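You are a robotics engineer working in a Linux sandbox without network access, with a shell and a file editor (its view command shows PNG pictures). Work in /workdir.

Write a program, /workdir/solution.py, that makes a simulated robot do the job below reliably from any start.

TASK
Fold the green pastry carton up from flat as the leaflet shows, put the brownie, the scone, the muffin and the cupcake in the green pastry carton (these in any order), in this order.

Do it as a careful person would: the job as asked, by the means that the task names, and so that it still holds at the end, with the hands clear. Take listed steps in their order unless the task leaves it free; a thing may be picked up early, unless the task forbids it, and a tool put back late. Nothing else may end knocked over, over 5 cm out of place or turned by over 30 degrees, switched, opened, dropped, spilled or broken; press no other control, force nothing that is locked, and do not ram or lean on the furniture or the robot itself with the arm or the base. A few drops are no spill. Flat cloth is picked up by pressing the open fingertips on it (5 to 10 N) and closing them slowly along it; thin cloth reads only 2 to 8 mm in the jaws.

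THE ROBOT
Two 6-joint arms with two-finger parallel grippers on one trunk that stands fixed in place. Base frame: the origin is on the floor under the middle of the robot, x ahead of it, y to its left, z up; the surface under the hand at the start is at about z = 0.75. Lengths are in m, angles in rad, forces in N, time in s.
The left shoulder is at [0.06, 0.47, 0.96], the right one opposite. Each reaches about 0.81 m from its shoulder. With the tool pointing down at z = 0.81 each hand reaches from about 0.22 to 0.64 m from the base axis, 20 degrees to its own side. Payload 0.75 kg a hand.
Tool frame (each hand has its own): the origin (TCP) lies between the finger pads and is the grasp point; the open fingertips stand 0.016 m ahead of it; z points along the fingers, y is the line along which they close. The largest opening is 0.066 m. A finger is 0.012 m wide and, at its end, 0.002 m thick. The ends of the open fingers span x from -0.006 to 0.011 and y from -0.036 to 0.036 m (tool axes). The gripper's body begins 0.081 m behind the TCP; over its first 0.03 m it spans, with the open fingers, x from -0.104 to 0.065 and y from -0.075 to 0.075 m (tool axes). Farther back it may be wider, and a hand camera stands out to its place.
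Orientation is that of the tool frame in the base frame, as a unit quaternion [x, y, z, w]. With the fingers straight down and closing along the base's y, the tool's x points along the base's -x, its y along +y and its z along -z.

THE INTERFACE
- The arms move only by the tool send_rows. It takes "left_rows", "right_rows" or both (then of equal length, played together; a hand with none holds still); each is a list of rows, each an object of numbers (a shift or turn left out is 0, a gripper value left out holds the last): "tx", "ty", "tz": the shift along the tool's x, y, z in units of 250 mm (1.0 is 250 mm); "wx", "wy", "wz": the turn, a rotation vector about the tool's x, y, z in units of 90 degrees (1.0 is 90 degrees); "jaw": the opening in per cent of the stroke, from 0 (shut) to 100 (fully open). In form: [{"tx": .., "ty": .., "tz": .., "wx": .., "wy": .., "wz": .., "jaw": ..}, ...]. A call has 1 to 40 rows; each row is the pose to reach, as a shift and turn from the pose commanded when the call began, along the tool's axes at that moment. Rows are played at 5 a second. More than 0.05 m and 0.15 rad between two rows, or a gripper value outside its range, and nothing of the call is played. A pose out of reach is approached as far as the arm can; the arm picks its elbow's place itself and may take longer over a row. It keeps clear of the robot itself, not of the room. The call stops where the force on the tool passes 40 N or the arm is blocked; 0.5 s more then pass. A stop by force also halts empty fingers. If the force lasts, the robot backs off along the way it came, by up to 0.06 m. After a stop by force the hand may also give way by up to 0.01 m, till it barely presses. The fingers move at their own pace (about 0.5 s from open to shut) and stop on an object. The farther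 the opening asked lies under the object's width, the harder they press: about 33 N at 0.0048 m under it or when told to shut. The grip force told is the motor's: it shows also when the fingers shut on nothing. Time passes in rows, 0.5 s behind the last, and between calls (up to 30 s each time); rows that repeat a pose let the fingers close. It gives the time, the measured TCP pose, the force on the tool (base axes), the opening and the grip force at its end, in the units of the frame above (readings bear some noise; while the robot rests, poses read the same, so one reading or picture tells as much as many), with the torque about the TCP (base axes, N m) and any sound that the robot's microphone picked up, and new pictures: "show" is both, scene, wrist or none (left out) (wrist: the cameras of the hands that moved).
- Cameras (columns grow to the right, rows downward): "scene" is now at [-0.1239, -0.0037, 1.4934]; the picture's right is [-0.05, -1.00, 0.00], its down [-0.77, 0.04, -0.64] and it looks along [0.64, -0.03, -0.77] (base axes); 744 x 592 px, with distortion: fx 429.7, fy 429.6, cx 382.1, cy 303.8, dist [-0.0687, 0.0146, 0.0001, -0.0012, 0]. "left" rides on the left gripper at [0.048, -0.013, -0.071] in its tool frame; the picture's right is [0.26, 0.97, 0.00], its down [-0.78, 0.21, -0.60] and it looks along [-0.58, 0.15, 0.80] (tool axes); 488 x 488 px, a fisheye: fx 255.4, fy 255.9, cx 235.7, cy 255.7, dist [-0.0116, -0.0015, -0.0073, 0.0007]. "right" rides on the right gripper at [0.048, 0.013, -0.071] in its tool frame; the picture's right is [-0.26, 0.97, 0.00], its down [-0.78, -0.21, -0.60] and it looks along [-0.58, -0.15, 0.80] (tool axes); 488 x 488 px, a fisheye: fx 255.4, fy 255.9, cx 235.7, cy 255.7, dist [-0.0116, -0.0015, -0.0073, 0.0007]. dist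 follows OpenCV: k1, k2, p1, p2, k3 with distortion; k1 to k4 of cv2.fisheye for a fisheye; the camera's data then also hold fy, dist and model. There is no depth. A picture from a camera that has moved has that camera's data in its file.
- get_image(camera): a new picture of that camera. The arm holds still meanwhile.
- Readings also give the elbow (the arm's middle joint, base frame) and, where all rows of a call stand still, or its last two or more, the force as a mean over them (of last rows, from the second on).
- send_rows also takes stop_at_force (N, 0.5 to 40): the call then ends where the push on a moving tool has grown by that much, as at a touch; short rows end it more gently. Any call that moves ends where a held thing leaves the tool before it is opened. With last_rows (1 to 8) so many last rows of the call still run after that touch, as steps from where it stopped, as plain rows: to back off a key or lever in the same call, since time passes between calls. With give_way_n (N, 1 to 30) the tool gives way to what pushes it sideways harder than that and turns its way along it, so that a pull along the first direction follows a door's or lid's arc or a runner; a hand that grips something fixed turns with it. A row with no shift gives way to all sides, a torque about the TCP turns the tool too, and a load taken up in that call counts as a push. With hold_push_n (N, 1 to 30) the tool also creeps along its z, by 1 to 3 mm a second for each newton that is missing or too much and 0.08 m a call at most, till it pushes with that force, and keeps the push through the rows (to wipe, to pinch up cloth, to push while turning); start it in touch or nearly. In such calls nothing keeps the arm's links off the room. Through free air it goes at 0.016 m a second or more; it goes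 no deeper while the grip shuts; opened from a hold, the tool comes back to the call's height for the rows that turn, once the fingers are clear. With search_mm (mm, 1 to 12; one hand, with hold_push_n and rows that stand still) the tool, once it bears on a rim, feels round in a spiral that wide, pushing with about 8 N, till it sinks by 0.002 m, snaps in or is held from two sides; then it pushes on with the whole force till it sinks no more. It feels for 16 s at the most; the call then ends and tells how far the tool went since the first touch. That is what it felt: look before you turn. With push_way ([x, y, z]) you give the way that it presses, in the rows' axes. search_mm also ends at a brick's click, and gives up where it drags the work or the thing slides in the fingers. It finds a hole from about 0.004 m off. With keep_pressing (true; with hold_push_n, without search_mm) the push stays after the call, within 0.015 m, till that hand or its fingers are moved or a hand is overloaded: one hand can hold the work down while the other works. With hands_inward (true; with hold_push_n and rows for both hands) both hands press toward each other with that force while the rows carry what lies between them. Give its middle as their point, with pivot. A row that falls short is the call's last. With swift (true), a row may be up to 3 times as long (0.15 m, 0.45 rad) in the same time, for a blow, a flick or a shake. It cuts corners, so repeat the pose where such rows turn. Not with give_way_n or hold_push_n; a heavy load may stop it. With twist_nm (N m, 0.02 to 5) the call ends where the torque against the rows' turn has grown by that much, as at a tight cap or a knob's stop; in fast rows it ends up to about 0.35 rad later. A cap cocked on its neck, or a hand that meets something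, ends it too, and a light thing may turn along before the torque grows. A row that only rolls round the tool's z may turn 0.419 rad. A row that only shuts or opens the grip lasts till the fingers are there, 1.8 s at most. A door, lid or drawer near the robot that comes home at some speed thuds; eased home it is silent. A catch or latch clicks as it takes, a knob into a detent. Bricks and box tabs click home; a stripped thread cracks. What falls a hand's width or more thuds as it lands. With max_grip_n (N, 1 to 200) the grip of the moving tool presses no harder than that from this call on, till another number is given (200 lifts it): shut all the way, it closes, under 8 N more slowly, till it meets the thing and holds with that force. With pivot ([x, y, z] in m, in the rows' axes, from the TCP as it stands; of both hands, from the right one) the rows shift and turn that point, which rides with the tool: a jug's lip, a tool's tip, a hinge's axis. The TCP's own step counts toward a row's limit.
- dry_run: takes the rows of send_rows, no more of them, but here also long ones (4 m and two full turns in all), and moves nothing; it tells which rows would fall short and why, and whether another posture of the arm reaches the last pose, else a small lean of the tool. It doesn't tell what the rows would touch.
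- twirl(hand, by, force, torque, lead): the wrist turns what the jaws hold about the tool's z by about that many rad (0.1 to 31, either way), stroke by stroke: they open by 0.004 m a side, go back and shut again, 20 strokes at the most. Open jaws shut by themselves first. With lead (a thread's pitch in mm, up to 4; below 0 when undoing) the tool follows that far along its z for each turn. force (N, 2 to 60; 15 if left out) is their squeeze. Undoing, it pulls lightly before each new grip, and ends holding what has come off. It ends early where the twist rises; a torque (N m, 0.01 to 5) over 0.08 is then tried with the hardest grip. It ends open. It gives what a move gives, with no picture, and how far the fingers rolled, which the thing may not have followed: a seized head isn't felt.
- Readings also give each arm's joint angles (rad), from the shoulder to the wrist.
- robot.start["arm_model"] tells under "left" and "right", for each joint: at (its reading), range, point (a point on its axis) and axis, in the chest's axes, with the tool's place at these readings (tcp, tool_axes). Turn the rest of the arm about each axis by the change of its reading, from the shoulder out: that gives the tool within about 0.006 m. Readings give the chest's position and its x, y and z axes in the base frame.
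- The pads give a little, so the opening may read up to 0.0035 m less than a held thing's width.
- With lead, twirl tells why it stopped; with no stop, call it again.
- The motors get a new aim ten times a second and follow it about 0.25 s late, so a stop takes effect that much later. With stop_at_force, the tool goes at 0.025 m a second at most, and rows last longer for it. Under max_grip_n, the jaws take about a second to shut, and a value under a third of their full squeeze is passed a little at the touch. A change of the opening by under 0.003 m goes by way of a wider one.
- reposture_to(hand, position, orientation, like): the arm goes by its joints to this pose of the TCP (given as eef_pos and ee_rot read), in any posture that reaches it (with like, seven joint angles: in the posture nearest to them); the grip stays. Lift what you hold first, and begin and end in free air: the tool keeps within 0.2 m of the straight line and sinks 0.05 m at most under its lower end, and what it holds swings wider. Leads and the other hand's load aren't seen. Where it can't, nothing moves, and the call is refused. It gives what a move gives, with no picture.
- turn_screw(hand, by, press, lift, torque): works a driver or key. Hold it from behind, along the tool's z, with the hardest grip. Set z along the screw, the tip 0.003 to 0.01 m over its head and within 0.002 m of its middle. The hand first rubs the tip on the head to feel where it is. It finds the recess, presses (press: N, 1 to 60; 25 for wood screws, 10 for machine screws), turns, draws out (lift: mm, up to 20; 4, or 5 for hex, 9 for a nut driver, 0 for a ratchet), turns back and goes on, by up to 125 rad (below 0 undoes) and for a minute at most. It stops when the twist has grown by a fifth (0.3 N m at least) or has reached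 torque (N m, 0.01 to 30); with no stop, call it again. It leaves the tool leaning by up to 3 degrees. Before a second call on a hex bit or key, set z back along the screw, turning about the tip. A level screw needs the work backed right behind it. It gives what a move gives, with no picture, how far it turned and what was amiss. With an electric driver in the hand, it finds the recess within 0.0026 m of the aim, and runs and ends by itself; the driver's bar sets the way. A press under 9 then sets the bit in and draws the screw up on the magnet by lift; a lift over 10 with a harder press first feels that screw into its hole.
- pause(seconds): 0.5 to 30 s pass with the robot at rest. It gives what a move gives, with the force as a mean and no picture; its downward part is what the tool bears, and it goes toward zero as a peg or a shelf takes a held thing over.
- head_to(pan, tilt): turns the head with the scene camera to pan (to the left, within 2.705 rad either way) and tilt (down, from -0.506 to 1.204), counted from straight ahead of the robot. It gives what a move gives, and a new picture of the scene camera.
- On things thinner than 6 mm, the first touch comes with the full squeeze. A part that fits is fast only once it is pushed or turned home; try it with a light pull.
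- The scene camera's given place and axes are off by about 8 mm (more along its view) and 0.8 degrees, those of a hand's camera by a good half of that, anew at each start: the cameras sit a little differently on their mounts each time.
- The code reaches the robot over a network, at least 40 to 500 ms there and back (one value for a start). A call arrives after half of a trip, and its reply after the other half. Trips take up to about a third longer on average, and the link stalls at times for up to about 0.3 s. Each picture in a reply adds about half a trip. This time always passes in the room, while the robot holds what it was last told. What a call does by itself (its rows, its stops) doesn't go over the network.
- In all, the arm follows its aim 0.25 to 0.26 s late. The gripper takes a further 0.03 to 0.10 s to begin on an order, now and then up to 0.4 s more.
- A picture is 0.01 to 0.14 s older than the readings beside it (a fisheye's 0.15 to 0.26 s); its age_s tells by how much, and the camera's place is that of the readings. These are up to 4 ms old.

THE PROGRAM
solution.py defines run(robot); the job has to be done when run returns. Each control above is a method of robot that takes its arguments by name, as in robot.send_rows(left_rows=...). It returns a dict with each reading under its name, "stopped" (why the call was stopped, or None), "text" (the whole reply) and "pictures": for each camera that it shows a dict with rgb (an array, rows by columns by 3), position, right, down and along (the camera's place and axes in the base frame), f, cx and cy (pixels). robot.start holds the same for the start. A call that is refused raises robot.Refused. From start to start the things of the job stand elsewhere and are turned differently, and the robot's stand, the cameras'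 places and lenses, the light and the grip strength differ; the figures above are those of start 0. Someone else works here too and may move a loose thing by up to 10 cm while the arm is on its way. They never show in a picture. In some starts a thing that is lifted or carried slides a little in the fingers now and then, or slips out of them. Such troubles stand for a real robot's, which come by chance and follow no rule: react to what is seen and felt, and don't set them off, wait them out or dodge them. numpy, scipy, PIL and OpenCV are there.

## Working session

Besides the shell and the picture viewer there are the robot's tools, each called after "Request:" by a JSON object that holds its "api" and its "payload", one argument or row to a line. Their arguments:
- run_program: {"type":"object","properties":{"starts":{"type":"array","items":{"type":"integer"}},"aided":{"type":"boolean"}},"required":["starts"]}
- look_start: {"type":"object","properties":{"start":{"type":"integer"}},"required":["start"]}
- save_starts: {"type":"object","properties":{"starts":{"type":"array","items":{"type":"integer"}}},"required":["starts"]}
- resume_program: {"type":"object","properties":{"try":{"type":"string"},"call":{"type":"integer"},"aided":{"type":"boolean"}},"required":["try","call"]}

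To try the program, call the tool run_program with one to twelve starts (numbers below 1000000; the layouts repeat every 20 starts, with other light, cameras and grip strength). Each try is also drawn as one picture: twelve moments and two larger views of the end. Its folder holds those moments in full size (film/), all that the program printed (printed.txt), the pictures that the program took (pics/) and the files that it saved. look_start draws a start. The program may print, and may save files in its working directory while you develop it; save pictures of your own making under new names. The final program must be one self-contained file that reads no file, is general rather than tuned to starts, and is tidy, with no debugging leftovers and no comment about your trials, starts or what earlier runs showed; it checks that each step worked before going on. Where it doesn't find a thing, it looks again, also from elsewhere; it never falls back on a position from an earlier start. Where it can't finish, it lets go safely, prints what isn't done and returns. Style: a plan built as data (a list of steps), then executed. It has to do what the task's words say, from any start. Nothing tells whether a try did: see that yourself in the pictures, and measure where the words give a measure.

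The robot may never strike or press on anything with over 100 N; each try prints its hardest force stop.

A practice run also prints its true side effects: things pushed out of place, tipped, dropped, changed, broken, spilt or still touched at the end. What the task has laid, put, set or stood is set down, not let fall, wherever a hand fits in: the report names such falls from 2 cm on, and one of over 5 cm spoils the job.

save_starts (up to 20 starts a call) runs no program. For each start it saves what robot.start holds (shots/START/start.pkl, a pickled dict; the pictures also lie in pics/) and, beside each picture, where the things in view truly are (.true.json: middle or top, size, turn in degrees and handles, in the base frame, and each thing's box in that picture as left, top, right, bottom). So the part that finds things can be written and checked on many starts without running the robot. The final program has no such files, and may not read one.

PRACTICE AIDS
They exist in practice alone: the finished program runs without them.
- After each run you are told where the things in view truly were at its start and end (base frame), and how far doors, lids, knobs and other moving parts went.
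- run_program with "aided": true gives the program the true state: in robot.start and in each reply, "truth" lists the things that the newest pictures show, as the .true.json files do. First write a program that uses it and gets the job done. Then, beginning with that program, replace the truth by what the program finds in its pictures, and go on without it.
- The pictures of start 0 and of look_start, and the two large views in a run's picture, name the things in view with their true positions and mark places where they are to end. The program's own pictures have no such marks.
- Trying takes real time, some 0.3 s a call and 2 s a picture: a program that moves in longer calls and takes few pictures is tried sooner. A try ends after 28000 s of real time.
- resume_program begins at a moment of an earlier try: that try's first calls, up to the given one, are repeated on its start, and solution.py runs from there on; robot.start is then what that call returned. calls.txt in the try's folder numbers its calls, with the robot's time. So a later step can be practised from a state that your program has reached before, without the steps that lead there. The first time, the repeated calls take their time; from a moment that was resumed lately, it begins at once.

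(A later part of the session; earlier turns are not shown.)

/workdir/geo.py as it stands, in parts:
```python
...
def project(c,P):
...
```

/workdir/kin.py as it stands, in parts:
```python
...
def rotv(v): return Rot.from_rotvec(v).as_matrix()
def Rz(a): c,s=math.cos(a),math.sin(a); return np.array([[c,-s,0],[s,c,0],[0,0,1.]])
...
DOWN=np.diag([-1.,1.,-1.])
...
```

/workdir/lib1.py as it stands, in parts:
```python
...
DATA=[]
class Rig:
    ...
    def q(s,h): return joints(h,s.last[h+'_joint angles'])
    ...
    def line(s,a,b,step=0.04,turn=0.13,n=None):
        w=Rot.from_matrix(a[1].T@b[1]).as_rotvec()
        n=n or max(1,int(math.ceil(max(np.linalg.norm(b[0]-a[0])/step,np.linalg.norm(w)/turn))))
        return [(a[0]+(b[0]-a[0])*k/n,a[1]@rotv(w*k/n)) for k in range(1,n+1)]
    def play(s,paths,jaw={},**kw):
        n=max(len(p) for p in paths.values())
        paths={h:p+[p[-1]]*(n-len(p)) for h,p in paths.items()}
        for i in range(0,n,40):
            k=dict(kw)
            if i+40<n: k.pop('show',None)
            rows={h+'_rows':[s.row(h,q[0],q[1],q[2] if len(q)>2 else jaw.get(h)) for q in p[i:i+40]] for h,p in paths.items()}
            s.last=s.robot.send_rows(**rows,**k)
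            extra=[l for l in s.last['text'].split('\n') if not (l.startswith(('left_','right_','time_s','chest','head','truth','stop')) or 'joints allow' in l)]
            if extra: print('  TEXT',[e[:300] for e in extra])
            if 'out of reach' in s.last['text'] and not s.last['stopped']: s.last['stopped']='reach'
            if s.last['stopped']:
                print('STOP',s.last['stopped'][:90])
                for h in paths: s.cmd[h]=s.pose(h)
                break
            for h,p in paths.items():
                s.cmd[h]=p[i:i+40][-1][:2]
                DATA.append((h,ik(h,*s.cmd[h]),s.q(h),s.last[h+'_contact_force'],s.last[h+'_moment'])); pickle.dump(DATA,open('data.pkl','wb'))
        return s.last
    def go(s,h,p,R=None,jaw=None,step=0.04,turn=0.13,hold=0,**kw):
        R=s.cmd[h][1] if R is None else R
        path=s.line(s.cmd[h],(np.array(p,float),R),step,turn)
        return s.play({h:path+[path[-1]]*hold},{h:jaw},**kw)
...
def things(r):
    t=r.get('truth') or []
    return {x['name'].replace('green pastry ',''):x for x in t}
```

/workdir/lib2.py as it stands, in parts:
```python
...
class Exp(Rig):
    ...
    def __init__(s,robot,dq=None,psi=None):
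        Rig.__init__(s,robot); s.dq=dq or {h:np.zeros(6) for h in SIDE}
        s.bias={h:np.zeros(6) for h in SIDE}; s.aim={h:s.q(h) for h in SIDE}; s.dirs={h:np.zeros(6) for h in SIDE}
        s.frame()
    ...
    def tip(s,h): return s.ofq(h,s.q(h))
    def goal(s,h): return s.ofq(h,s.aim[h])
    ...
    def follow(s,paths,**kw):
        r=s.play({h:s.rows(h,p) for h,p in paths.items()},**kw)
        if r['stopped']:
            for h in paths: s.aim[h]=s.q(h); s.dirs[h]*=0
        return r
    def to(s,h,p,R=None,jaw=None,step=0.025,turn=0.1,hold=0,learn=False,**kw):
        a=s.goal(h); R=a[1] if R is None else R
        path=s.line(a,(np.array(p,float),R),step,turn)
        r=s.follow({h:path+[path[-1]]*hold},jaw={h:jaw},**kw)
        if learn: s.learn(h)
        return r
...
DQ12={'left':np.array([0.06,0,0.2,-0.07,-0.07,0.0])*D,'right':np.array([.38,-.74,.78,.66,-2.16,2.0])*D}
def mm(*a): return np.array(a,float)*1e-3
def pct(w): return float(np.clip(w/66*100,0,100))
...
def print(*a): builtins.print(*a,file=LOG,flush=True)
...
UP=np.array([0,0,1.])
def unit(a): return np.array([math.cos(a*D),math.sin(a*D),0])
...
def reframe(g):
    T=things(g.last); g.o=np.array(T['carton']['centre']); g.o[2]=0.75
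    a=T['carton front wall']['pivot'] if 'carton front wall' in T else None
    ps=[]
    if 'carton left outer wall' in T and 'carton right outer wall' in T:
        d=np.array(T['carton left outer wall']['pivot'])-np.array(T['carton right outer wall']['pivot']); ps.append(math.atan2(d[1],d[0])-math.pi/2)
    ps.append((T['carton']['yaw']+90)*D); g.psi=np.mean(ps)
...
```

View /workdir/start0/pics/000_scene.png

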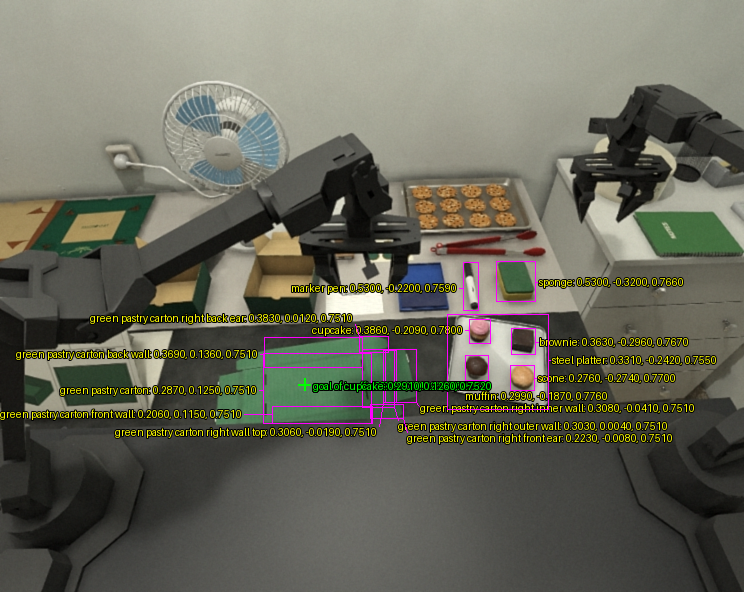

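```bash
cd /workdir && ls runs runs/021_start12 runs/021_start12/pics runs/021_start12/film && cat runs/021_start12/log.txt && cat mont.py && cat vis0.py && nproc && free -g
```

```text
runs:
002_start19
003_start8
004_start12
005_start12
006_start12
007_start12
008_start12
009_start12
010_start12
011_start12
012_start12
013_start12
014_start12
015_start12
016_start12
017_start12
018_start12
019_start12
020_start12
021_start12

runs/021_start12:
calls.txt
data.pkl
film
film.png
log.txt
pics
printed.txt
solution.py

runs/021_start12/film:
00_0s.png
01_7s.png
02_13s.png
03_22s.png
04_31s.png
05_38s.png
06_42s.png
07_54s.png
08_64s.png
09_73s.png
10_74s.png
11_84s.png

runs/021_start12/pics:
000_left.json
000_left.png
000_right.json
000_right.png
000_scene.json
000_scene.png
004_left.json
004_left.png
004_scene.json
004_scene.png
013_left.json
013_left.png
013_scene.json
013_scene.png
014_left.json
014_left.png
014_scene.json
014_scene.png
022_left.json
022_left.png
022_scene.json
022_scene.png
023_left.json
023_left.png
023_scene.json
023_scene.png
030_left.json
030_left.png
030_scene.json
030_scene.png
031_left.json
031_left.png
031_scene.json
031_scene.png
040_left.json
040_left.png
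040_scene.json
040_scene.png
041_left.json
041_left.png
041_scene.json
041_scene.png
first back wall [7/9 w59.5 g9 F8,-1,15 c1,1] [0/1 w20.1 g0 F1,-2,7 c4,1] [0/1 w0.0 g16 F10,0,19 c6,2] [0/1 w66.0 g0 F-1,-1,-6 c-7,2]
first back wall [8/10 w60.5 g9 F6,-2,15 c0,0] [1/4 w34.4 g0 F-0,-2,13 c2,1] [1/4 w0.0 g6 F7,-0,13 c8,2] [1/4 w66.0 g0 F-1,0,-5 c-6,2]
first back wall [10/12 w60.5 g9 F6,-2,15 c1,-0] [25/24 w49.9 g6 F5,-1,8 c-3,2] [9/7 w0.0 g10 F5,-2,10 c-6,1] [9/7 w65.7 g0 F-0,-0,-6 c-23,1]
STOP stopped in row 2 (left hand): the force on the tool passed its limit at 40 N (the readings
second back wall [9/7 w66.0 g1 F2,-2,28 c0,0] [49/7 w49.6 g4 F8,-5,21 c-6,-1] [39/7 w37.8 g5 F10,-4,24 c-15,-1] [39/7 w37.8 g13 F12,-4,28 c-15,-1] [21/7 w46.5 g0 F1,-2,3 c-18,-1]
  TEXT ["left hand out of reach, approached as far as the arm can: row 3 (row 3: the arm would meet the robot's body; short by 0.008 m and 0.017 rad)"]
STOP reach
  TEXT ["left hand out of reach, approached as far as the arm can: row 1 (row 1: the arm would meet the robot's body; short by 0.012 m and 0.035 rad)"]
STOP reach
import sys,cv2,numpy as np,glob
# usage: mont.py cols scale files...
cols=int(sys.argv[1]); sc=float(sys.argv[2]); fs=sys.argv[3:]
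ims=[]
for f in fs:
    crop=None
    if '@' in f: f,c=f.split('@'); crop=[int(x) for x in c.split(',')]
    im=cv2.imread(f)
    if crop: im=im[crop[1]:crop[3],crop[0]:crop[2]]
    im=cv2.resize(im,None,fx=sc,fy=sc,interpolation=cv2.INTER_CUBIC if sc>1 else cv2.INTER_AREA)
    cv2.putText(im,f.split('/')[-1][:-4],(4,14),0,0.5,(0,255,255),1); ims.append(im)
H=max(i.shape[0] for i in ims); W=max(i.shape[1] for i in ims)
rows=(len(ims)+cols-1)//cols
o=np.zeros((rows*H,cols*W,3),np.uint8)
for k,i in enumerate(ims): o[k//cols*H:k//cols*H+i.shape[0],k%cols*W:k%cols*W+i.shape[1]]=i
cv2.imwrite('/workdir/v/a.png',o)
QUARTER=np.array([(103.2,0),(103.2,98.5),(102,98.6),(99,132),(85.5,155.5),(68,155.5),(63.2,151.5),(63.2,143),(59,143),(56,188.3),(0,188.3)])*1e-3
SLOT=np.array([(19.5,94.1),(19.5,98.2),(45.2,98.2),(45.2,94.1),(19.5,94.1)])*1e-3
def blank_edges(step=0.004):
    P,Tn=[],[]
    for su in (1,-1):
        for sv in (1,-1):
            for poly in (QUARTER,SLOT):
                q=poly*[su,sv]
                for a,b in zip(q[:-1],q[1:]):
                    L=np.linalg.norm(b-a)
                    if L<0.0035: continue
                    t=(b-a)/L; n=np.array([t[1],-t[0]])*su*sv
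                    k=max(1,int((L-0.002)/(step if poly is QUARTER else step/2)))
                    for s in (np.arange(k)+0.5)/k:
                        x=a+t*(0.001+(L-0.002)*s)
                        if poly is QUARTER and abs(x[1])>0.188 and 0.019<abs(x[0])<0.045: continue
                        P.append([x[0],x[1],0]); Tn.append([n[0],n[1],0])
    return np.array(P),np.array(Tn)
def greenness(rgb):
    f=cv2.GaussianBlur(rgb.astype(np.float32),(0,0),0.7)
    return f[...,1]-0.5*(f[...,0]+f[...,2]),f.mean(2)
def sample(img,uv):
    return cv2.remap(img,uv[...,0].astype(np.float32),uv[...,1].astype(np.float32),cv2.INTER_LINEAR,borderMode=cv2.BORDER_CONSTANT,borderValue=0)
def with_pose(c,p,R):
    d=dict(c); d['position']=p; d['right'],d['down'],d['along']=R[:,0],R[:,1],R[:,2]; return d
def find_edges(c,G,P,N,reach):
    uv=project(c,P); tv=project(c,P+0.001*np.cross([0,0,1.],N))-uv; nv=project(c,P+0.001*N)-uv
    n=np.stack([tv[:,1],-tv[:,0]],1); n/=np.linalg.norm(n,axis=1)[:,None]+1e-9; n*=np.sign((n*nv).sum(1))[:,None]
    s=np.arange(-reach-2,reach+2.01,0.5)
    prof=sample(G,uv[:,None]+n[:,None]*s[None,:,None])
    d=prof[:,:-4]-prof[:,4:]; sc=s[2:-2]
    j=np.clip(np.argmax(d*(1-0.3*np.abs(sc)/(reach+1)),1),1,len(sc)-2); i=np.arange(len(P))
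    a,b,e=d[i,j-1],d[i,j],d[i,j+1]; off=sc[j]+0.5*np.clip(0.5*(a-e)/np.minimum(a-2*b+e,-1e-6),-1,1)
    H,W=G.shape
    ok=(b>6)&(np.abs(off)<reach)&(uv[:,0]>4)&(uv[:,0]<W-5)&(uv[:,1]>4)&(uv[:,1]<H-5)
    if c['model']=='fisheye': ok&=np.hypot(uv[:,0]-c['cx'],uv[:,1]-c['cy'])<0.98*c['f']*1.08
    return uv+n*off[:,None],n,ok
def fit_camera(c,P,N,reaches=(24,16,10,6,4,3,2),prior=(0.02,0.06)):
    G,_=greenness(c['rgb']); p0=np.array(c['position'],float); Rc=cam_R(c).T; x=np.zeros(6)
    cam=lambda x: with_pose(c,p0+x[:3],rotv(x[3:])@Rc)
    Wp=np.diag([1/prior[0]]*3+[1/prior[1]]*3)
    for reach in reaches:
        q,n,ok=find_edges(cam(x),G,P,N,reach); q,n,Q=q[ok],n[ok],P[ok]
        res=lambda x: ((project(cam(x),Q)-q)*n).sum(1)
        for it in range(4):
            r=res(x); J=np.stack([(res(x+e*1e-5)-r)/1e-5 for e in np.eye(6)],1)
            sg=max(0.4,reach/5); w=1/(1+(r/sg)**2)/sg**2/4
            H=J.T@(J*w[:,None])+Wp@Wp; x=x-np.linalg.solve(H,J.T@(w*r)+Wp@Wp@x)
    r=res(x)
    return cam(x),dict(n=int((np.abs(r)<1).sum()),rms=float(np.sqrt(np.mean(r[np.abs(r)<1]**2))),cov=np.linalg.inv(H),q=q,r=r,Q=Q)
def to_frame(c,o,psi):
    R=Rz(-psi); return with_pose(c,R@(np.array(c['position'])-o),R@cam_R(c).T)
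2
               total        used        free      shared  buff/cache   available
Mem:               3           0           3           0           0           3
Swap:              0           0           0
```

```bash
cd /workdir && ls shots/12 shots/12/pics && python3 -c "
import json
for t in json.load(open('shots/12/pics/000_scene.true.json')) if isinstance(json.load(open('shots/12/pics/000_scene.true.json')),list) else [json.load(open('shots/12/pics/000_scene.true.json'))]: print(t)
" | cut -c1-600 | head -40; pip list 2>/dev/null | head -50
```

```text
shots/12:
pics
start.pkl

shots/12/pics:
000_left.json
000_left.png
000_left.true.json
000_right.json
000_right.png
000_right.true.json
000_scene.json
000_scene.png
000_scene.true.json
{'time_s': 0.0, 'things': [{'name': 'green pastry carton', 'centre': [0.384, 0.145, 0.751], 'size': [0.201, 0.122, 0.002], 'yaw': -85.0, 'tilt': 0, 'foot_top_z': [0.75, 0.752], 'box': [278, 279, 365, 326]}, {'name': 'brownie', 'centre': [0.436, -0.225, 0.767], 'size': [0.044, 0.044, 0.026], 'yaw': -79.0, 'tilt': 0, 'foot_top_z': [0.754, 0.78], 'box': [462, 272, 485, 294]}, {'name': 'green pastry carton inside', 'top': [0.388, 0.146, 0.752], 'size': [0.162, 0.096], 'yaw': -85.0}, {'name': 'scone', 'centre': [0.347, -0.241, 0.77], 'size': [0.045, 0.045, 0.032], 'yaw': -69.0, 'tilt': 0, 'foot_top
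```

```bash
cd /workdir && python3 mont.py 3 0.9 runs/021_start12/pics/004_left.png runs/021_start12/pics/030_left.png runs/021_start12/pics/040_left.png runs/021_start12/pics/004_scene.png@150,100,638,588 runs/021_start12/pics/030_scene.png@150,100,638,588 runs/021_start12/film/09_73s.png; python3 -c "
import mujoco" ; python3 -c "
import sys; print(sys.version)
import pkgutil; print([m.name for m in pkgutil.iter_modules() if 'site-packages' in str(m.module_finder.path)])"; which gcc g++ cc
```

```text
3.13.15 (main, Aug  5 2026, 12:25:43) [GCC 15.3.0]
['OpenGL', 'PIL', 'absl', 'etils', 'fsspec', 'glfw', 'importlib_resources', 'mujoco', 'numpy', 'scipy', 'typing_extensions', 'zipp']which: no gcc in (/usr/local/sbin:/usr/local/bin:/usr/sbin:/usr/bin:/sbin:/bin)
which: no g++ in (/usr/local/sbin:/usr/local/bin:/usr/sbin:/usr/bin:/sbin:/bin)
which: no cc in (/usr/local/sbin:/usr/local/bin:/usr/sbin:/usr/bin:/sbin:/bin)
```

View /workdir/v/a.png

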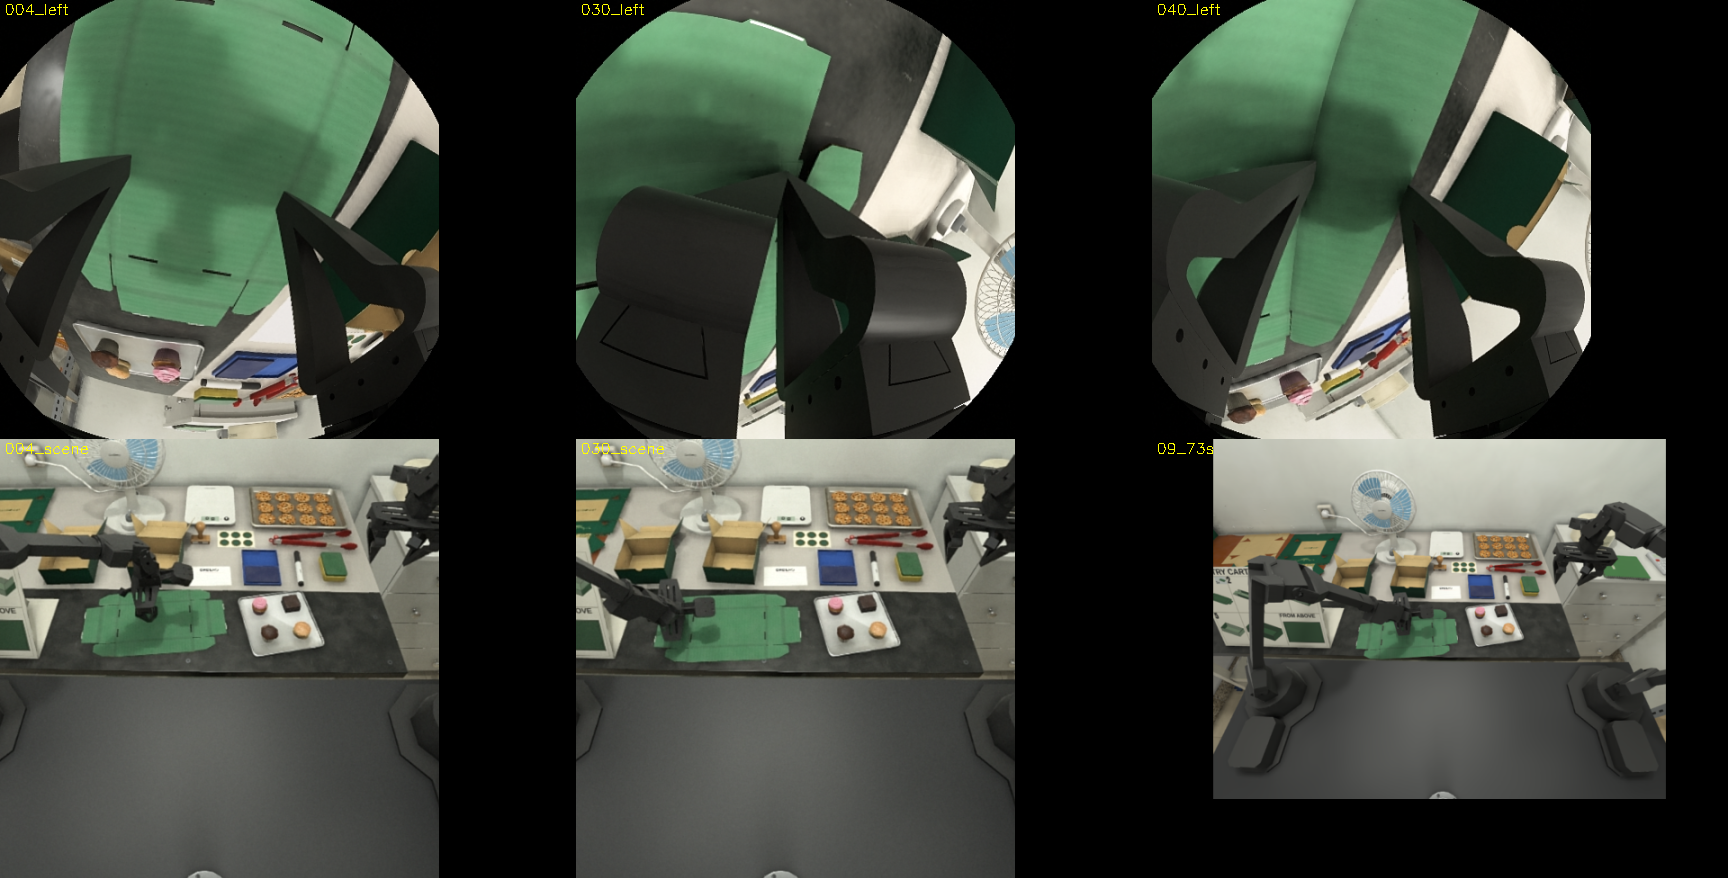

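```bash
cd /workdir
python3 - <<'E'
import re
s=open('lib1.py').read()
s=s.replace("""        n=max(len(p) for p in paths.values())
""","""        for h in list(paths):
            out=[]; prev=s.cmd[h]
            for w in paths[h]:
                seg=s.line(prev,w[:2],0.045,0.14); out+=[x+tuple(w[2:]) for x in seg]; prev=w[:2]
            paths[h]=out
        n=max(len(p) for p in paths.values())
""")
s=s.replace("; pickle.dump(DATA,open('data.pkl','wb'))","")
open('lib1.py','w').write(s)
E
cat > lib3.py <<'E'
def yawfor(az,prefer=-50):
    y=az-90
    while y-prefer>90: y-=180
    while y-prefer<=-90: y+=180
    return y-az
def jp(A,az,off,w,roll,jw=None,N=0,share=0):
    d=unit(az); Q=rotv(np.cross(d,UP)*roll*D); A=np.array(A,float)
    return A*1e-3+Q@d*w/2000,Q@Rz((az+off)*D)@DOWN,pct(w if jw is None else jw),[0,0,-N],(A+Q@d*w*share)*1e-3
def sind(a): return math.sin(a*D)
def cosd(a): return math.cos(a*D)
class Sec:
    def __init__(s,g,o,az,names,prefer=-50):
        s.g=g; s.h='left'; s.o=np.array([o[0],o[1],0.]); s.az=az; s.off=yawfor(az,prefer); s.d=unit(az); s.names=names; s.out=[]
    def A(s,a,z,rho,w,jw=None,N=0,share=0): return jp(s.o+s.d*a+UP*z,s.az,s.off,w,rho,jw,N,share)
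    def M(s,a,z,rho,w,jw=None,N=0): return s.A(a-w/2*cosd(rho),z-w/2*sind(rho),rho,w,jw,N,0.5)
    def B(s,a,z,rho,w,jw=None,N=0): return s.A(a-w*cosd(rho),z-w*sind(rho),rho,w,jw,N,1)
    def w(s): return s.g.last['left_width']*1e3
    def where(s):
        p,R=s.g.tip(s.h); p=p*1e3-s.o; rho=math.atan2(R[:,2]@s.d,-R[2,2])/D; w=s.w()
        return p@s.d-w/2*cosd(rho),p[2]-w/2*sind(rho),rho,w,p@np.cross(UP,s.d)
    def run(s,rows,tag=None,show='both',**kw):
        r=s.g.follow({s.h:rows},show=show if tag else 'none',**kw)
        if tag: s.note(tag)
        return r
    def note(s,tag):
        g=s.g; T=things(g.last); a,z,rho,w,t=s.where()
        c=Rz(-g.psi)@(np.array(T['carton']['centre'])-g.o)*1e3 if 'carton' in T else [99,99,99]
        ang='/'.join('%.0f'%T['carton '+n]['now'] if 'carton '+n in T else '?' for n in s.names)
        dy=(T['carton']['yaw']+90-g.psi/D) if 'carton' in T else 99
        print(f"  {tag:6s} #{g.calls} [{ang}] A {a:.0f},{z:.0f} t{t:.0f} r{rho:.0f} w{w:.1f} g{g.last['left_gripper_force']:.0f} F{','.join('%.0f'%x for x in g.last['left_contact_force'])} c{c[0]:.0f},{c[1]:.0f},{c[2]:.0f} y{dy:.0f}")
    def over(s,way,safe):
        g=s.g; p,R=g.goal(s.h); P,Q,j=way[:3]; top=max(safe*1e-3,P[2])
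        if p[2]<top-0.002: g.to(s.h,[p[0],p[1],top])
        g.to(s.h,[P[0],P[1],top],Q,jaw=j,step=0.035,turn=0.13,learn=True,max_grip_n=200)
        if top>P[2]+0.001: g.to(s.h,P,Q,jaw=j,step=0.015,learn=True)
    def rise(s,z,tag='left',jaw=None):
        g=s.g; p,R=g.goal(s.h); g.to(s.h,[p[0],p[1],z*1e-3],jaw=jaw,step=0.015,show='both'); s.note(tag); reframe(g)
    def ratchet(s,gap,L,a0,F,N,rho,safe,low,back=12,chunk=9):
        """A anchored gap behind the hinge, B on the flap's edge (radius L, elevation a0), roll to rho"""
        flat=a0<2; r0=-1.5 if flat else 2; h=0 if flat else L*sind(a0)-(gap+L*cosd(a0))*sind(r0)-0.7
        span=lambda r: gap*cosd(r)+math.sqrt(max(1,L*L-(h+gap*sind(r)+(2 if flat else 0))**2))-0.1*h
        z=lambda r: 0.5+2*sind(max(r,0)); share=0.5 if flat else 0
        w0=min(65.5,span(r0)+4.5); s.over(s.A(-gap,low,r0,w0),safe)
        s.run([s.A(-gap,k,r0,w0) for k in np.linspace(low,1,max(2,int(low/8)+2))[1:]]+[s.A(-gap,0.5,r0,w0,None,N*k,share) for k in (0.3,0.7,1,1)])
        jw=span(r0)-7; w=span(r0)-1.5
        rows=[s.A(-gap,0.5,r0,w+2,jw,N,share)]*4
        if flat: rows+=[s.A(-gap,0.5,r0,w+1,jw,N,k) for k in (0.33,0.17)]+[s.A(-gap,0.5,r0+(7-r0)*(k/3)**1.5,w,jw,N) for k in range(4)]
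        s.run(rows,'pinch',max_grip_n=F); r=7 if flat else r0; held=s.w()>jw+2
        while held and r<rho:
            r1=min(rho,r+chunk); w=s.w(); dw=lambda k: w+span(k)-span(r)
            if dw(r1)-5<jw: jw=min(jw-3.5,dw(r1)-6)
            s.run([s.A(-gap,z(k),k,dw(k),jw,N) for k in np.linspace(r,r1,4)[1:]],'roll'); r=r1; held=s.w()>jw+1.5
        w=s.w(); r1=max(r-back,3) if held else max(r,3)
        if held and back:
            dw=lambda k: w+span(k)-span(r)
            s.run([s.A(-gap,z(k),k,dw(k),jw,N*0.7) for k in np.linspace(r,r1,4)[1:]]); w=s.w()
        w1=min(66,max(w+12,gap+L*0.9)); r2=max(3,r1-12)
        s.run([s.A(-gap,z(r1)+1,r1,w,jw,0)]+[s.A(-gap,z(r1)+2+3*k,r1+(r2-r1)*k,w+4+(w1-w-4)*k) for k in (0,0.5,1,1)],max_grip_n=200)
        s.rise(safe); return held
    def clamp(s,L,a0,safe,lean=0,F=200,depth=None,z0=2.5):
        """fingers either side of a raised flap, close while rising"""
        e=np.array([L*cosd(a0),L*sind(a0)]); b=e[0]+5-(e[1]-z0)*math.tan(lean*D); w0=min(66,(b+3)/cosd(lean))
        s.over(s.B(b+e[1]*math.tan(lean*D),e[1]+z0+4,-lean,w0),safe); s.run([s.B(b+k*math.tan(lean*D),z0+k,-lean,w0) for k in np.linspace(e[1],0,4)],'down')
        d=(e[1]-z0)/cosd(lean); rows=[]; prev=w0
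        for th in (a0,a0+8,a0+17,a0+28,(a0+28+84-lean)/2,84-lean):
            e=np.array([L*cosd(th),L*sind(th)]); w=max(0,d/math.tan((th+lean)*D)-0.1*d+1.5/sind(th+lean))
            jw=min(prev-3.5,w-3); prev=jw
            rows.append(s.B(e[0]-d*sind(lean)-0.1*d,e[1]-d*cosd(lean),-lean,w,max(jw,0)))
        s.run(rows[:3],'k1',max_grip_n=F); s.run(rows[3:]+[rows[-1][:2]+(0,)+rows[-1][3:]]*2,'k2')
        return L-d
    def deepen(s,r0,r1,lean=0):
        at=lambda r,w,jw=None: s.M(r*sind(lean),r*cosd(lean),-lean,w,jw)
        s.run([at(r0,6)]*2+[at(r,6) for r in np.linspace(r0,r1,4)[1:]]+[at(r1,2,0)]*3,'deep')
    def turn(s,r,rho0,rho1,N=3,tag='turn',lift=0):
        n=int(abs(rho1-rho0)/6)+2
        s.run([s.M(-r*sind(k-6),r*cosd(k-6)+0.7+lift*i/(n-1),k,2,0,N) for i,k in enumerate(np.linspace(rho0,rho1,n))][1:],tag)
    def let_go(s,r,rho,w,safe):
        s.run([s.M(-r*sind(rho-6),r*cosd(rho-6)+2,rho,k) for k in (w/2,w,w)],'open',max_grip_n=200); s.rise(safe)
E
python3 - <<'E'
s=open('/workdir/lib2.py').read()
s=s.replace("""        Rig.__init__(s,robot); s.dq""","""        Rig.__init__(s,robot); s.calls=0; s.dq""")
s=s.replace("""    T=things(g.last); g.o=np.array(T['carton']['centre']); g.o[2]=0.75
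""","""    T=things(g.last)
    if 'carton' not in T: print('NO CARTON'); return
    g.o=np.array(T['carton']['centre']); g.o[2]=0.75
""")
open('/workdir/lib2.py','w').write(s)
s=open('/workdir/lib1.py').read()
s=s.replace("s.last=s.robot.send_rows(**rows,**k)","s.last=s.robot.send_rows(**rows,**k); s.calls+=1")
open('/workdir/lib1.py','w').write(s)
E
cat > e4.py <<'E'
def run(robot):
    g=Exp(robot,DQ12); g.psi=5.4*D; h='left'
    g.go('right',[0.33,-0.35,1.05],DOWN); g.aim['right']=g.q('right')
    B=Rz(-90*D)@DOWN
    g.to(h,mm(0,0,90),B,jaw=100,learn=True); g.to(h,mm(0,0,40),learn=True,show='both')
    for su,nm in ((1,'back'),(-1,'front')):
        az=0 if su>0 else 180; names=[nm+' wall',f'left {nm} ear']
        for k in range(3):
            print('ear',nm); s=Sec(g,(su*77,98.5),90,names)
            if s.ratchet(5,57,0,5,14,40,60,7): break
        e=ang(g,names[1]); hh=28*sind(e)
        print('ear edge',nm); s=Sec(g,(su*61,98.5+28*cosd(e)),az,names)
        s.ratchet(21,math.hypot(38.5,hh),math.atan2(hh,38.5)/D,9,18,38,60,25)
    for su,nm in ((1,'back'),(-1,'front')):
        az=0 if su>0 else 180; names=[nm+' wall',f'left {nm} ear','front wall' if su>0 else 'back wall']
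        print('clamp',nm); s=Sec(g,(su*61,0),az,names)
        r=s.clamp(42.2,ang(g,names[0]),60); s.deepen(r,10); s.turn(10,0,18); s.turn(10,18,36); s.turn(10,36,-5,0); s.let_go(10,-5,30,70)
E
cat > b.sh <<'E'
cd /workdir && cat geo.py kin.py lib1.py lib2.py lib3.py $1 > solution.py && python3 -c "import ast;ast.parse(open('solution.py').read())"
E
cat > l.sh <<'E'
d=$(ls -d /workdir/runs/* | tail -1); echo $d; cat $d/log.txt; tail -5 $d/printed.txt | cut -c1-300
E
sh b.sh e4.py
```

```text
(no output)
```

Request:
{"api": "run_program", "payload": {
  "starts": [12],
  "aided": true
}}

```text
start 12: the program ran to its end; ended at 158 s after 68 calls; force stops 0; side effects: none; picture: runs/022_start12/film.png
truly, at the start (base frame, m): green pastry carton middle [0.384, 0.145, 0.751], turned -85.0 degrees; brownie middle [0.436, -0.225, 0.767], turned -79.0 degrees; green pastry carton inside top [0.388, 0.146, 0.752], turned -85.0 degrees; scone middle [0.347, -0.241, 0.77], turned -69.0 degrees; muffin middle [0.331, -0.153, 0.776], turned -64.0 degrees; cupcake middle [0.419, -0.136, 0.78], turned -74.0 degrees; green pastry carton front wall middle [0.303, 0.138, 0.751], turned to 0.0 degrees (shut 90.0, open 0.0); steel platter middle [0.383, -0.189, 0.755], turned -79.0 degrees; green pastry carton right front ear middle [0.316, 0.014, 0.751], turned to 0.0 degrees (shut 90.0, open 0.0); green pastry carton right outer wall middle [0.396, 0.024, 0.751], turned to 0.0 degrees (shut 90.0, open 0.0); green pastry carton right wall top middle [0.398, 0.001, 0.751], turned to 0.0 degrees (shut 90.0, open 0.0); green pastry carton back wall middle [0.466, 0.153, 0.751], turned to -0.0 degrees (shut 90.0, open 0.0); green pastry carton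 right inner wall middle [0.4, -0.022, 0.751], turned to 0.0 degrees (shut 90.0, open 0.0); green pastry carton right back ear middle [0.476, 0.029, 0.751], turned to 0.0 degrees (shut 90.0, open 0.0); green pastry carton left front ear middle [0.292, 0.262, 0.751], turned to 0.0 degrees (shut 90.0, open 0.0); green pastry carton left outer wall middle [0.373, 0.267, 0.751], turned to 0.0 degrees (shut 90.0, open 0.0)
truly, at the end (base frame, m): green pastry carton middle [0.363, 0.129, 0.751], turned -80.0 degrees; brownie middle [0.436, -0.225, 0.767], turned -79.0 degrees; green pastry carton inside top [0.367, 0.13, 0.752], turned -80.0 degrees; scone middle [0.347, -0.241, 0.77], turned -69.0 degrees; muffin middle [0.331, -0.153, 0.776], turned -64.0 degrees; cupcake middle [0.419, -0.136, 0.78], turned -74.0 degrees; green pastry carton front wall middle [0.289, 0.116, 0.766], turned to 44.9 degrees (shut 90.0, open 0.0); green pastry carton left front ear middle [0.274, 0.238, 0.771], turned to 19.6 degrees (shut 90.0, open 0.0); green pastry carton right front ear middle [0.311, -0.007, 0.765], turned to -0.2 degrees (shut 90.0, open 0.0); green pastry carton left outer wall middle [0.342, 0.249, 0.752], turned to 2.0 degrees (shut 90.0, open 0.0); green pastry carton right outer wall middle [0.385, 0.009, 0.751], turned to 0.1 degrees (shut 90.0, open 0.0); green pastry carton left wall top middle [0.338, 0.272, 0.753], turned to 0.8 degrees (shut 90.0, open 0.0); green pastry carton back wall middle [0.444, 0.143, 0.754], turned to 9.1 degrees (shut 90.0, open 0.0); green pastry carton right wall top middle [0.389, -0.014, 0.751], turned to -0.1 degrees (shut 90.0, open 0.0); green pastry carton left inner wall middle [0.334, 0.294, 0.754], turned to -0.0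 degrees (shut 90.0, open 0.0); green pastry carton left back ear middle [0.419, 0.264, 0.762], turned to 18.6 degrees (shut 90.0, open 0.0)
truly, parts that move: green pastry carton front wall turns from 90 (shut) to 0 (open) degrees: 0 at the start, -0.1 to 87.5 on the way, 44.9 at the end; green pastry carton right front ear turns from 90 (shut) to 0 (open) degrees: 0 at the start, -0.2 to 0.1 on the way, -0.2 at the end; green pastry carton right outer wall turns from 90 (shut) to 0 (open) degrees: 0 at the start, -0.1 to 0.2 on the way, 0.1 at the end; green pastry carton right wall top turns from 90 (shut) to 0 (open) degrees: 0 at the start, -0.1 to 0 on the way, -0.1 at the end; green pastry carton back wall turns from 90 (shut) to 0 (open) degrees: -0 at the start, -0 to 28.8 on the way, 9.1 at the end; green pastry carton right inner wall turns from 90 (shut) to 0 (open) degrees: 0 at the start, 0 to 0 on the way, -0 at the end; green pastry carton right back ear turns from 90 (shut) to 0 (open) degrees: 0 at the start, -0.4 to 0.2 on the way, -0 at the end; green pastry carton left front ear turns from 90 (shut) to 0 (open) degrees: 0 at the start, 0 to 45.3 on the way, 19.6 at the end
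```

```bash
sh /workdir/l.sh
```

```text
/workdir/runs/022_start12
ear back
  pinch  #8 [0/10] A -5,0 t1 r7 w62.3 g6 F-8,6,20 c0,2,1 y-0
  roll   #9 [0/19] A -4,1 t1 r15 w61.7 g4 F-7,6,19 c1,2,1 y1
  roll   #10 [0/28] A -4,1 t1 r23 w61.1 g4 F-6,8,20 c2,1,1 y1
  roll   #11 [0/37] A -5,1 t1 r32 w60.5 g5 F-7,12,22 c2,-0,1 y2
  roll   #12 [0/42] A -6,2 t1 r37 w59.8 g4 F-6,11,24 c3,-0,1 y2
  left   #15 [-0/19] A -2,47 t0 r16 w64.5 g0 F-2,1,-6 c2,-2,1 y1
ear edge back
  pinch  #19 [1/18] A -20,0 t1 r2 w57.7 g8 F4,-2,14 c0,0,1 y0
  roll   #20 [14/23] A -20,1 t1 r11 w55.2 g7 F10,-3,8 c0,0,10 y0
  roll   #21 [22/28] A -18,2 t2 r19 w46.8 g3 F9,-2,8 c-4,0,17 y1
  roll   #22 [28/30] A -15,2 t3 r28 w39.4 g4 F11,-2,6 c-8,2,21 y1
  left   #24 [10/19] A -21,51 t-1 r17 w56.4 g0 F-2,-0,-7 c-18,-2,1 y1
ear front
  pinch  #28 [-0/11] A -6,1 t1 r7 w61.4 g4 F-6,7,20 c0,0,1 y0
  roll   #29 [-0/20] A -5,1 t1 r16 w60.8 g6 F-4,6,19 c0,0,1 y0
  roll   #30 [-0/30] A -5,2 t1 r24 w60.1 g5 F-4,8,19 c0,0,1 y0
  roll   #31 [-0/39] A -6,2 t1 r33 w59.2 g6 F-3,10,24 c0,1,1 y0
  roll   #32 [-0/45] A -5,2 t1 r39 w58.6 g5 F-4,12,24 c0,1,1 y0
  left   #35 [-0/20] A -2,52 t-1 r16 w64.5 g0 F-2,-0,-5 c2,-5,1 y0
ear edge front
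  pinch  #39 [1/20] A -21,1 t-0 r3 w60.5 g8 F-5,5,22 c0,0,1 y1
  roll   #40 [14/26] A -20,1 t-1 r11 w58.0 g7 F-4,3,20 c0,1,11 y1
  roll   #41 [25/32] A -20,1 t-2 r20 w54.6 g8 F-9,4,22 c0,2,18 y1
  roll   #42 [37/35] A -20,1 t-3 r28 w49.9 g7 F-10,3,25 c0,2,21 y1
  roll   #43 [49/37] A -19,2 t-5 r37 w44.3 g6 F-14,4,29 c0,3,25 y1
  left   #46 [22/20] A -18,52 t-1 r14 w56.7 g0 F-1,2,-6 c6,-3,1 y-0
clamp back
  down   #49 [10/19/22] A -2,4 t-0 r-0 w49.9 g0 F1,-1,4 c0,0,1 y-0
  k1     #50 [21/19/22] A 24,13 t-0 r-0 w13.3 g7 F-3,1,-3 c-1,1,2 y-0
  k2     #51 [29/19/22] A 2,33 t1 r-0 w6.8 g21 F11,-9,-4 c-24,2,8 y-0
  deep   #52 [12/19/22] A 1,9 t1 r0 w0.0 g16 F1,-1,4 c-36,3,1 y-0
  turn   #53 [10/19/22] A -5,4 t2 r17 w0.0 g16 F8,-8,-5 c-42,4,7 y-0
  turn   #54 [10/19/22] A -7,6 t2 r35 w0.0 g16 F3,-1,4 c-42,4,4 y-0
  turn   #55 [9/19/22] A 3,10 t2 r-5 w0.0 g16 F-10,8,2 c-38,-0,1 y3
  open   #56 [9/19/22] A -11,13 t0 r-5 w29.8 g0 F-5,4,-1 c-38,-0,1 y3
  left   #57 [9/19/22] A -13,66 t3 r-5 w29.8 g0 F0,1,-6 c-38,-0,1 y3
clamp front
  down   #60 [22/20/9] A -2,3 t-0 r-0 w46.8 g0 F2,-2,3 c0,0,1 y0
  k1     #61 [42/20/9] A 13,15 t-1 r-0 w16.1 g12 F2,-2,-2 c2,1,1 y-1
  k2     #62 [88/20/9] A 1,29 t-1 r-0 w1.2 g21 F-3,4,-1 c1,1,2 y-1
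  deep   #63 [46/20/9] A -6,19 t3 r-0 w11.2 g21 F-5,3,17 c24,-1,1 y0
  turn   #64 [63/20/9] A -11,23 t3 r17 w11.2 g21 F-8,10,24 c24,-2,1 y0
  turn   #65 [81/20/9] A -20,25 t3 r35 w11.2 g21 F-7,10,28 c24,-2,1 y0
  turn   #66 [46/20/9] A -5,20 t4 r-5 w9.6 g18 F3,-5,8 c24,-2,1 y0
  open   #67 [45/20/9] A -14,19 t-1 r-5 w30.4 g0 F0,-0,1 c24,-2,1 y0
  left   #68 [45/20/9] A -13,70 t-2 r-5 w30.4 g0 F0,1,-6 c24,-2,1 y0
```

```bash
cd /workdir && for d in runs/00[2-9]*; do echo $d $(ls $d/pics | grep -c right.png) $(ls $d/pics | grep -c scene.png) $(ls $d/pics | grep -c left.png); done; python3 mont.py 4 0.8 runs/022_start12/pics/043_left.png runs/022_start12/pics/046_left.png runs/022_start12/pics/062_left.png runs/022_start12/pics/068_left.png runs/022_start12/pics/043_scene.png@200,180,460,400 runs/022_start12/pics/062_scene.png@200,180,460,400 runs/022_start12/pics/068_scene.png@200,180,460,400
```

```text
runs/002_start19 1 8 6
runs/003_start8 1 2 5
runs/004_start12 12 6 12
runs/005_start12 4 5 1
runs/006_start12 1 1 15
runs/007_start12 1 1 9
runs/008_start12 1 3 9
runs/009_start12 1 3 9[ WARN:0@0.009] global loadsave.cpp:275 findDecoder imread_('runs/022_start12/pics/043_left.png'): can't open/read file: check file path/integrity
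Traceback (most recent call last):
  File "/workdir/mont.py", line 10, in <module>
    im=cv2.resize(im,None,fx=sc,fy=sc,interpolation=cv2.INTER_CUBIC if sc>1 else cv2.INTER_AREA)
cv2.error: OpenCV(4.12.0) /io/opencv/modules/imgproc/src/resize.cpp:4208: error: (-215:Assertion failed) !ssize.empty() in function 'resize'
```

View /workdir/v/a.png

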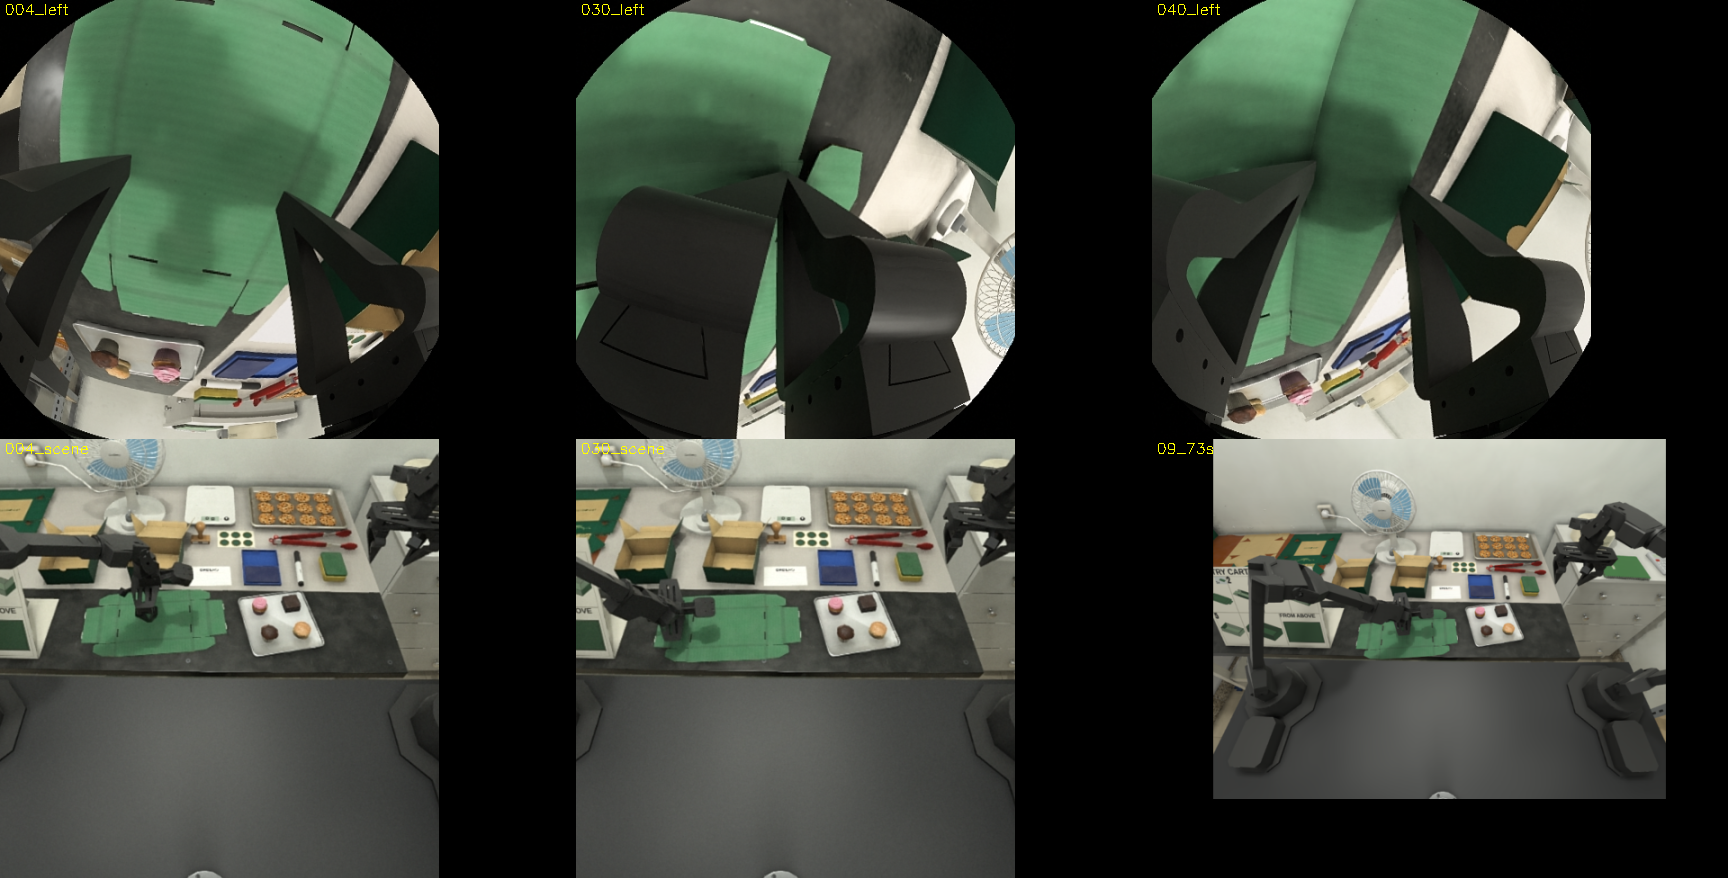

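```bash
cd /workdir && ls runs/022_start12/pics | grep png | tr '\n' ' '; echo; ls runs/004_start12/pics runs/005_start12/pics | grep right.png | tr '\n' ' '; head -5 runs/022_start12/calls.txt | cut -c1-200; python3 mont.py 4 0.7 $(ls runs/005_start12/pics/*right.png | tail -3) $(ls runs/004_start12/pics/*right.png | tail -1)
```

```text
000_left.png 000_right.png 000_scene.png 004_left.png 004_scene.png 010_left.png 010_scene.png 011_left.png 011_scene.png 012_left.png 012_scene.png 013_left.png 013_scene.png 014_left.png 014_scene.png 017_left.png 017_scene.png 022_left.png 022_scene.png 023_left.png 023_scene.png 024_left.png 024_scene.png 025_left.png 025_scene.png 027_left.png 027_scene.png 032_left.png 032_scene.png 033_left.png 033_scene.png 034_left.png 034_scene.png 035_left.png 035_scene.png 036_left.png 036_scene.png 039_left.png 039_scene.png 044_left.png 044_scene.png 045_left.png 045_scene.png 046_left.png 046_scene.png 047_left.png 047_scene.png 048_left.png 048_scene.png 051_left.png 051_scene.png 054_left.png 054_scene.png 055_left.png 055_scene.png 056_left.png 056_scene.png 057_left.png 057_scene.png 058_left.png 058_scene.png 059_left.png 059_scene.png 060_left.png 060_scene.png 061_left.png 061_scene.png 062_left.png 062_scene.png 065_left.png 065_scene.png 066_left.png 066_scene.png 067_left.png 067_scene.png 068_left.png 068_scene.png 069_left.png 069_scene.png 070_left.png 070_scene.png 071_left.png 071_scene.png 072_left.png 072_scene.png 073_left.png 073_scene.png 
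000_right.png 038_right.png 040_right.png 043_right.png 046_right.png 048_right.png 051_right.png 054_right.png 056_right.png 059_right.png 062_right.png 065_right.png 000_right.png 097_right.png 098_right.png 099_right.png 1 1.8 s send_rows
2 5.8 s send_rows
3 7.3 s send_rows
4 8.9 s send_rows
5 12.6 s send_rows
```

View /workdir/v/a.png

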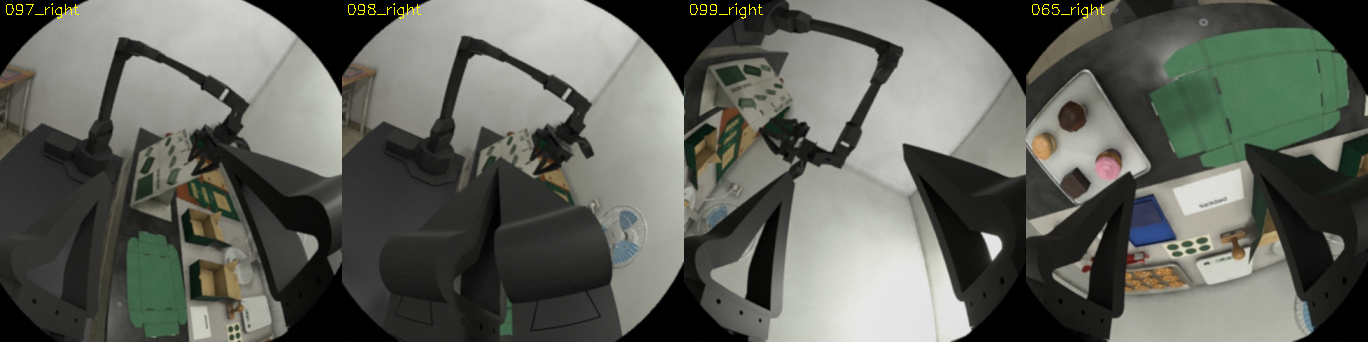

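```bash
cd /workdir && cat > t10.py <<'E'
exec(open('geo.py').read()); import json
c=json.load(open('runs/005_start12/pics/099_right.json')); print({k:v for k,v in c.items()})
im=cv2.imread('runs/005_start12/pics/099_right.png')
c=dict(c,position=[0.048,0.013,-0.071],right=[-0.259,0.966,0],down=[-0.775,-0.208,-0.597],along=[-0.577,-0.155,0.802]); c.setdefault('f',c.get('fx'))
xs=np.arange(-50,40,0.2); hs=np.arange(90,-10,-0.2); X,H=np.meshgrid(xs,hs); out=[]
for sg in (-1,1):
    P=np.stack([X.ravel(),sg*(33+0.105*H.ravel()),16-H.ravel()],1)*1e-3
    uv=project(c,P).astype(np.float32); o=cv2.remap(im,uv[:,0].reshape(X.shape),uv[:,1].reshape(X.shape),cv2.INTER_CUBIC)
    o=(255*(o/255.)**0.5).astype(np.uint8)
    for x in range(-40,40,10): cv2.line(o,(int((x+50)*5),0),(int((x+50)*5),500),(0,0,255) if x==0 else (255,200,0),1); cv2.putText(o,str(x),(int((x+50)*5),495),0,0.4,(0,0,255),1)
    for h in range(0,90,10): cv2.line(o,(0,int((90-h)*5)),(450,int((90-h)*5)),(255,200,0),1); cv2.putText(o,str(h),(0,int((90-h)*5)),0,0.4,(0,0,255),1)
    out.append(o)
cv2.imwrite('v/a.png',np.hstack(out))
E
python3 t10.py | cut -c1-500
```

```text
{'position': [0.0959, -0.0511, 1.1883], 'right': [-0.5463, 0.0104, 0.8375], 'down': [0.6696, -0.5953, 0.4442], 'along': [0.5031, 0.8035, 0.3182], 'f': 255.4, 'cx': 235.7, 'cy': 255.7, 'fy': 255.9, 'dist': [-0.0116, -0.0015, -0.0073, 0.0007], 'model': 'fisheye', 'age_s': 0.23}
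```

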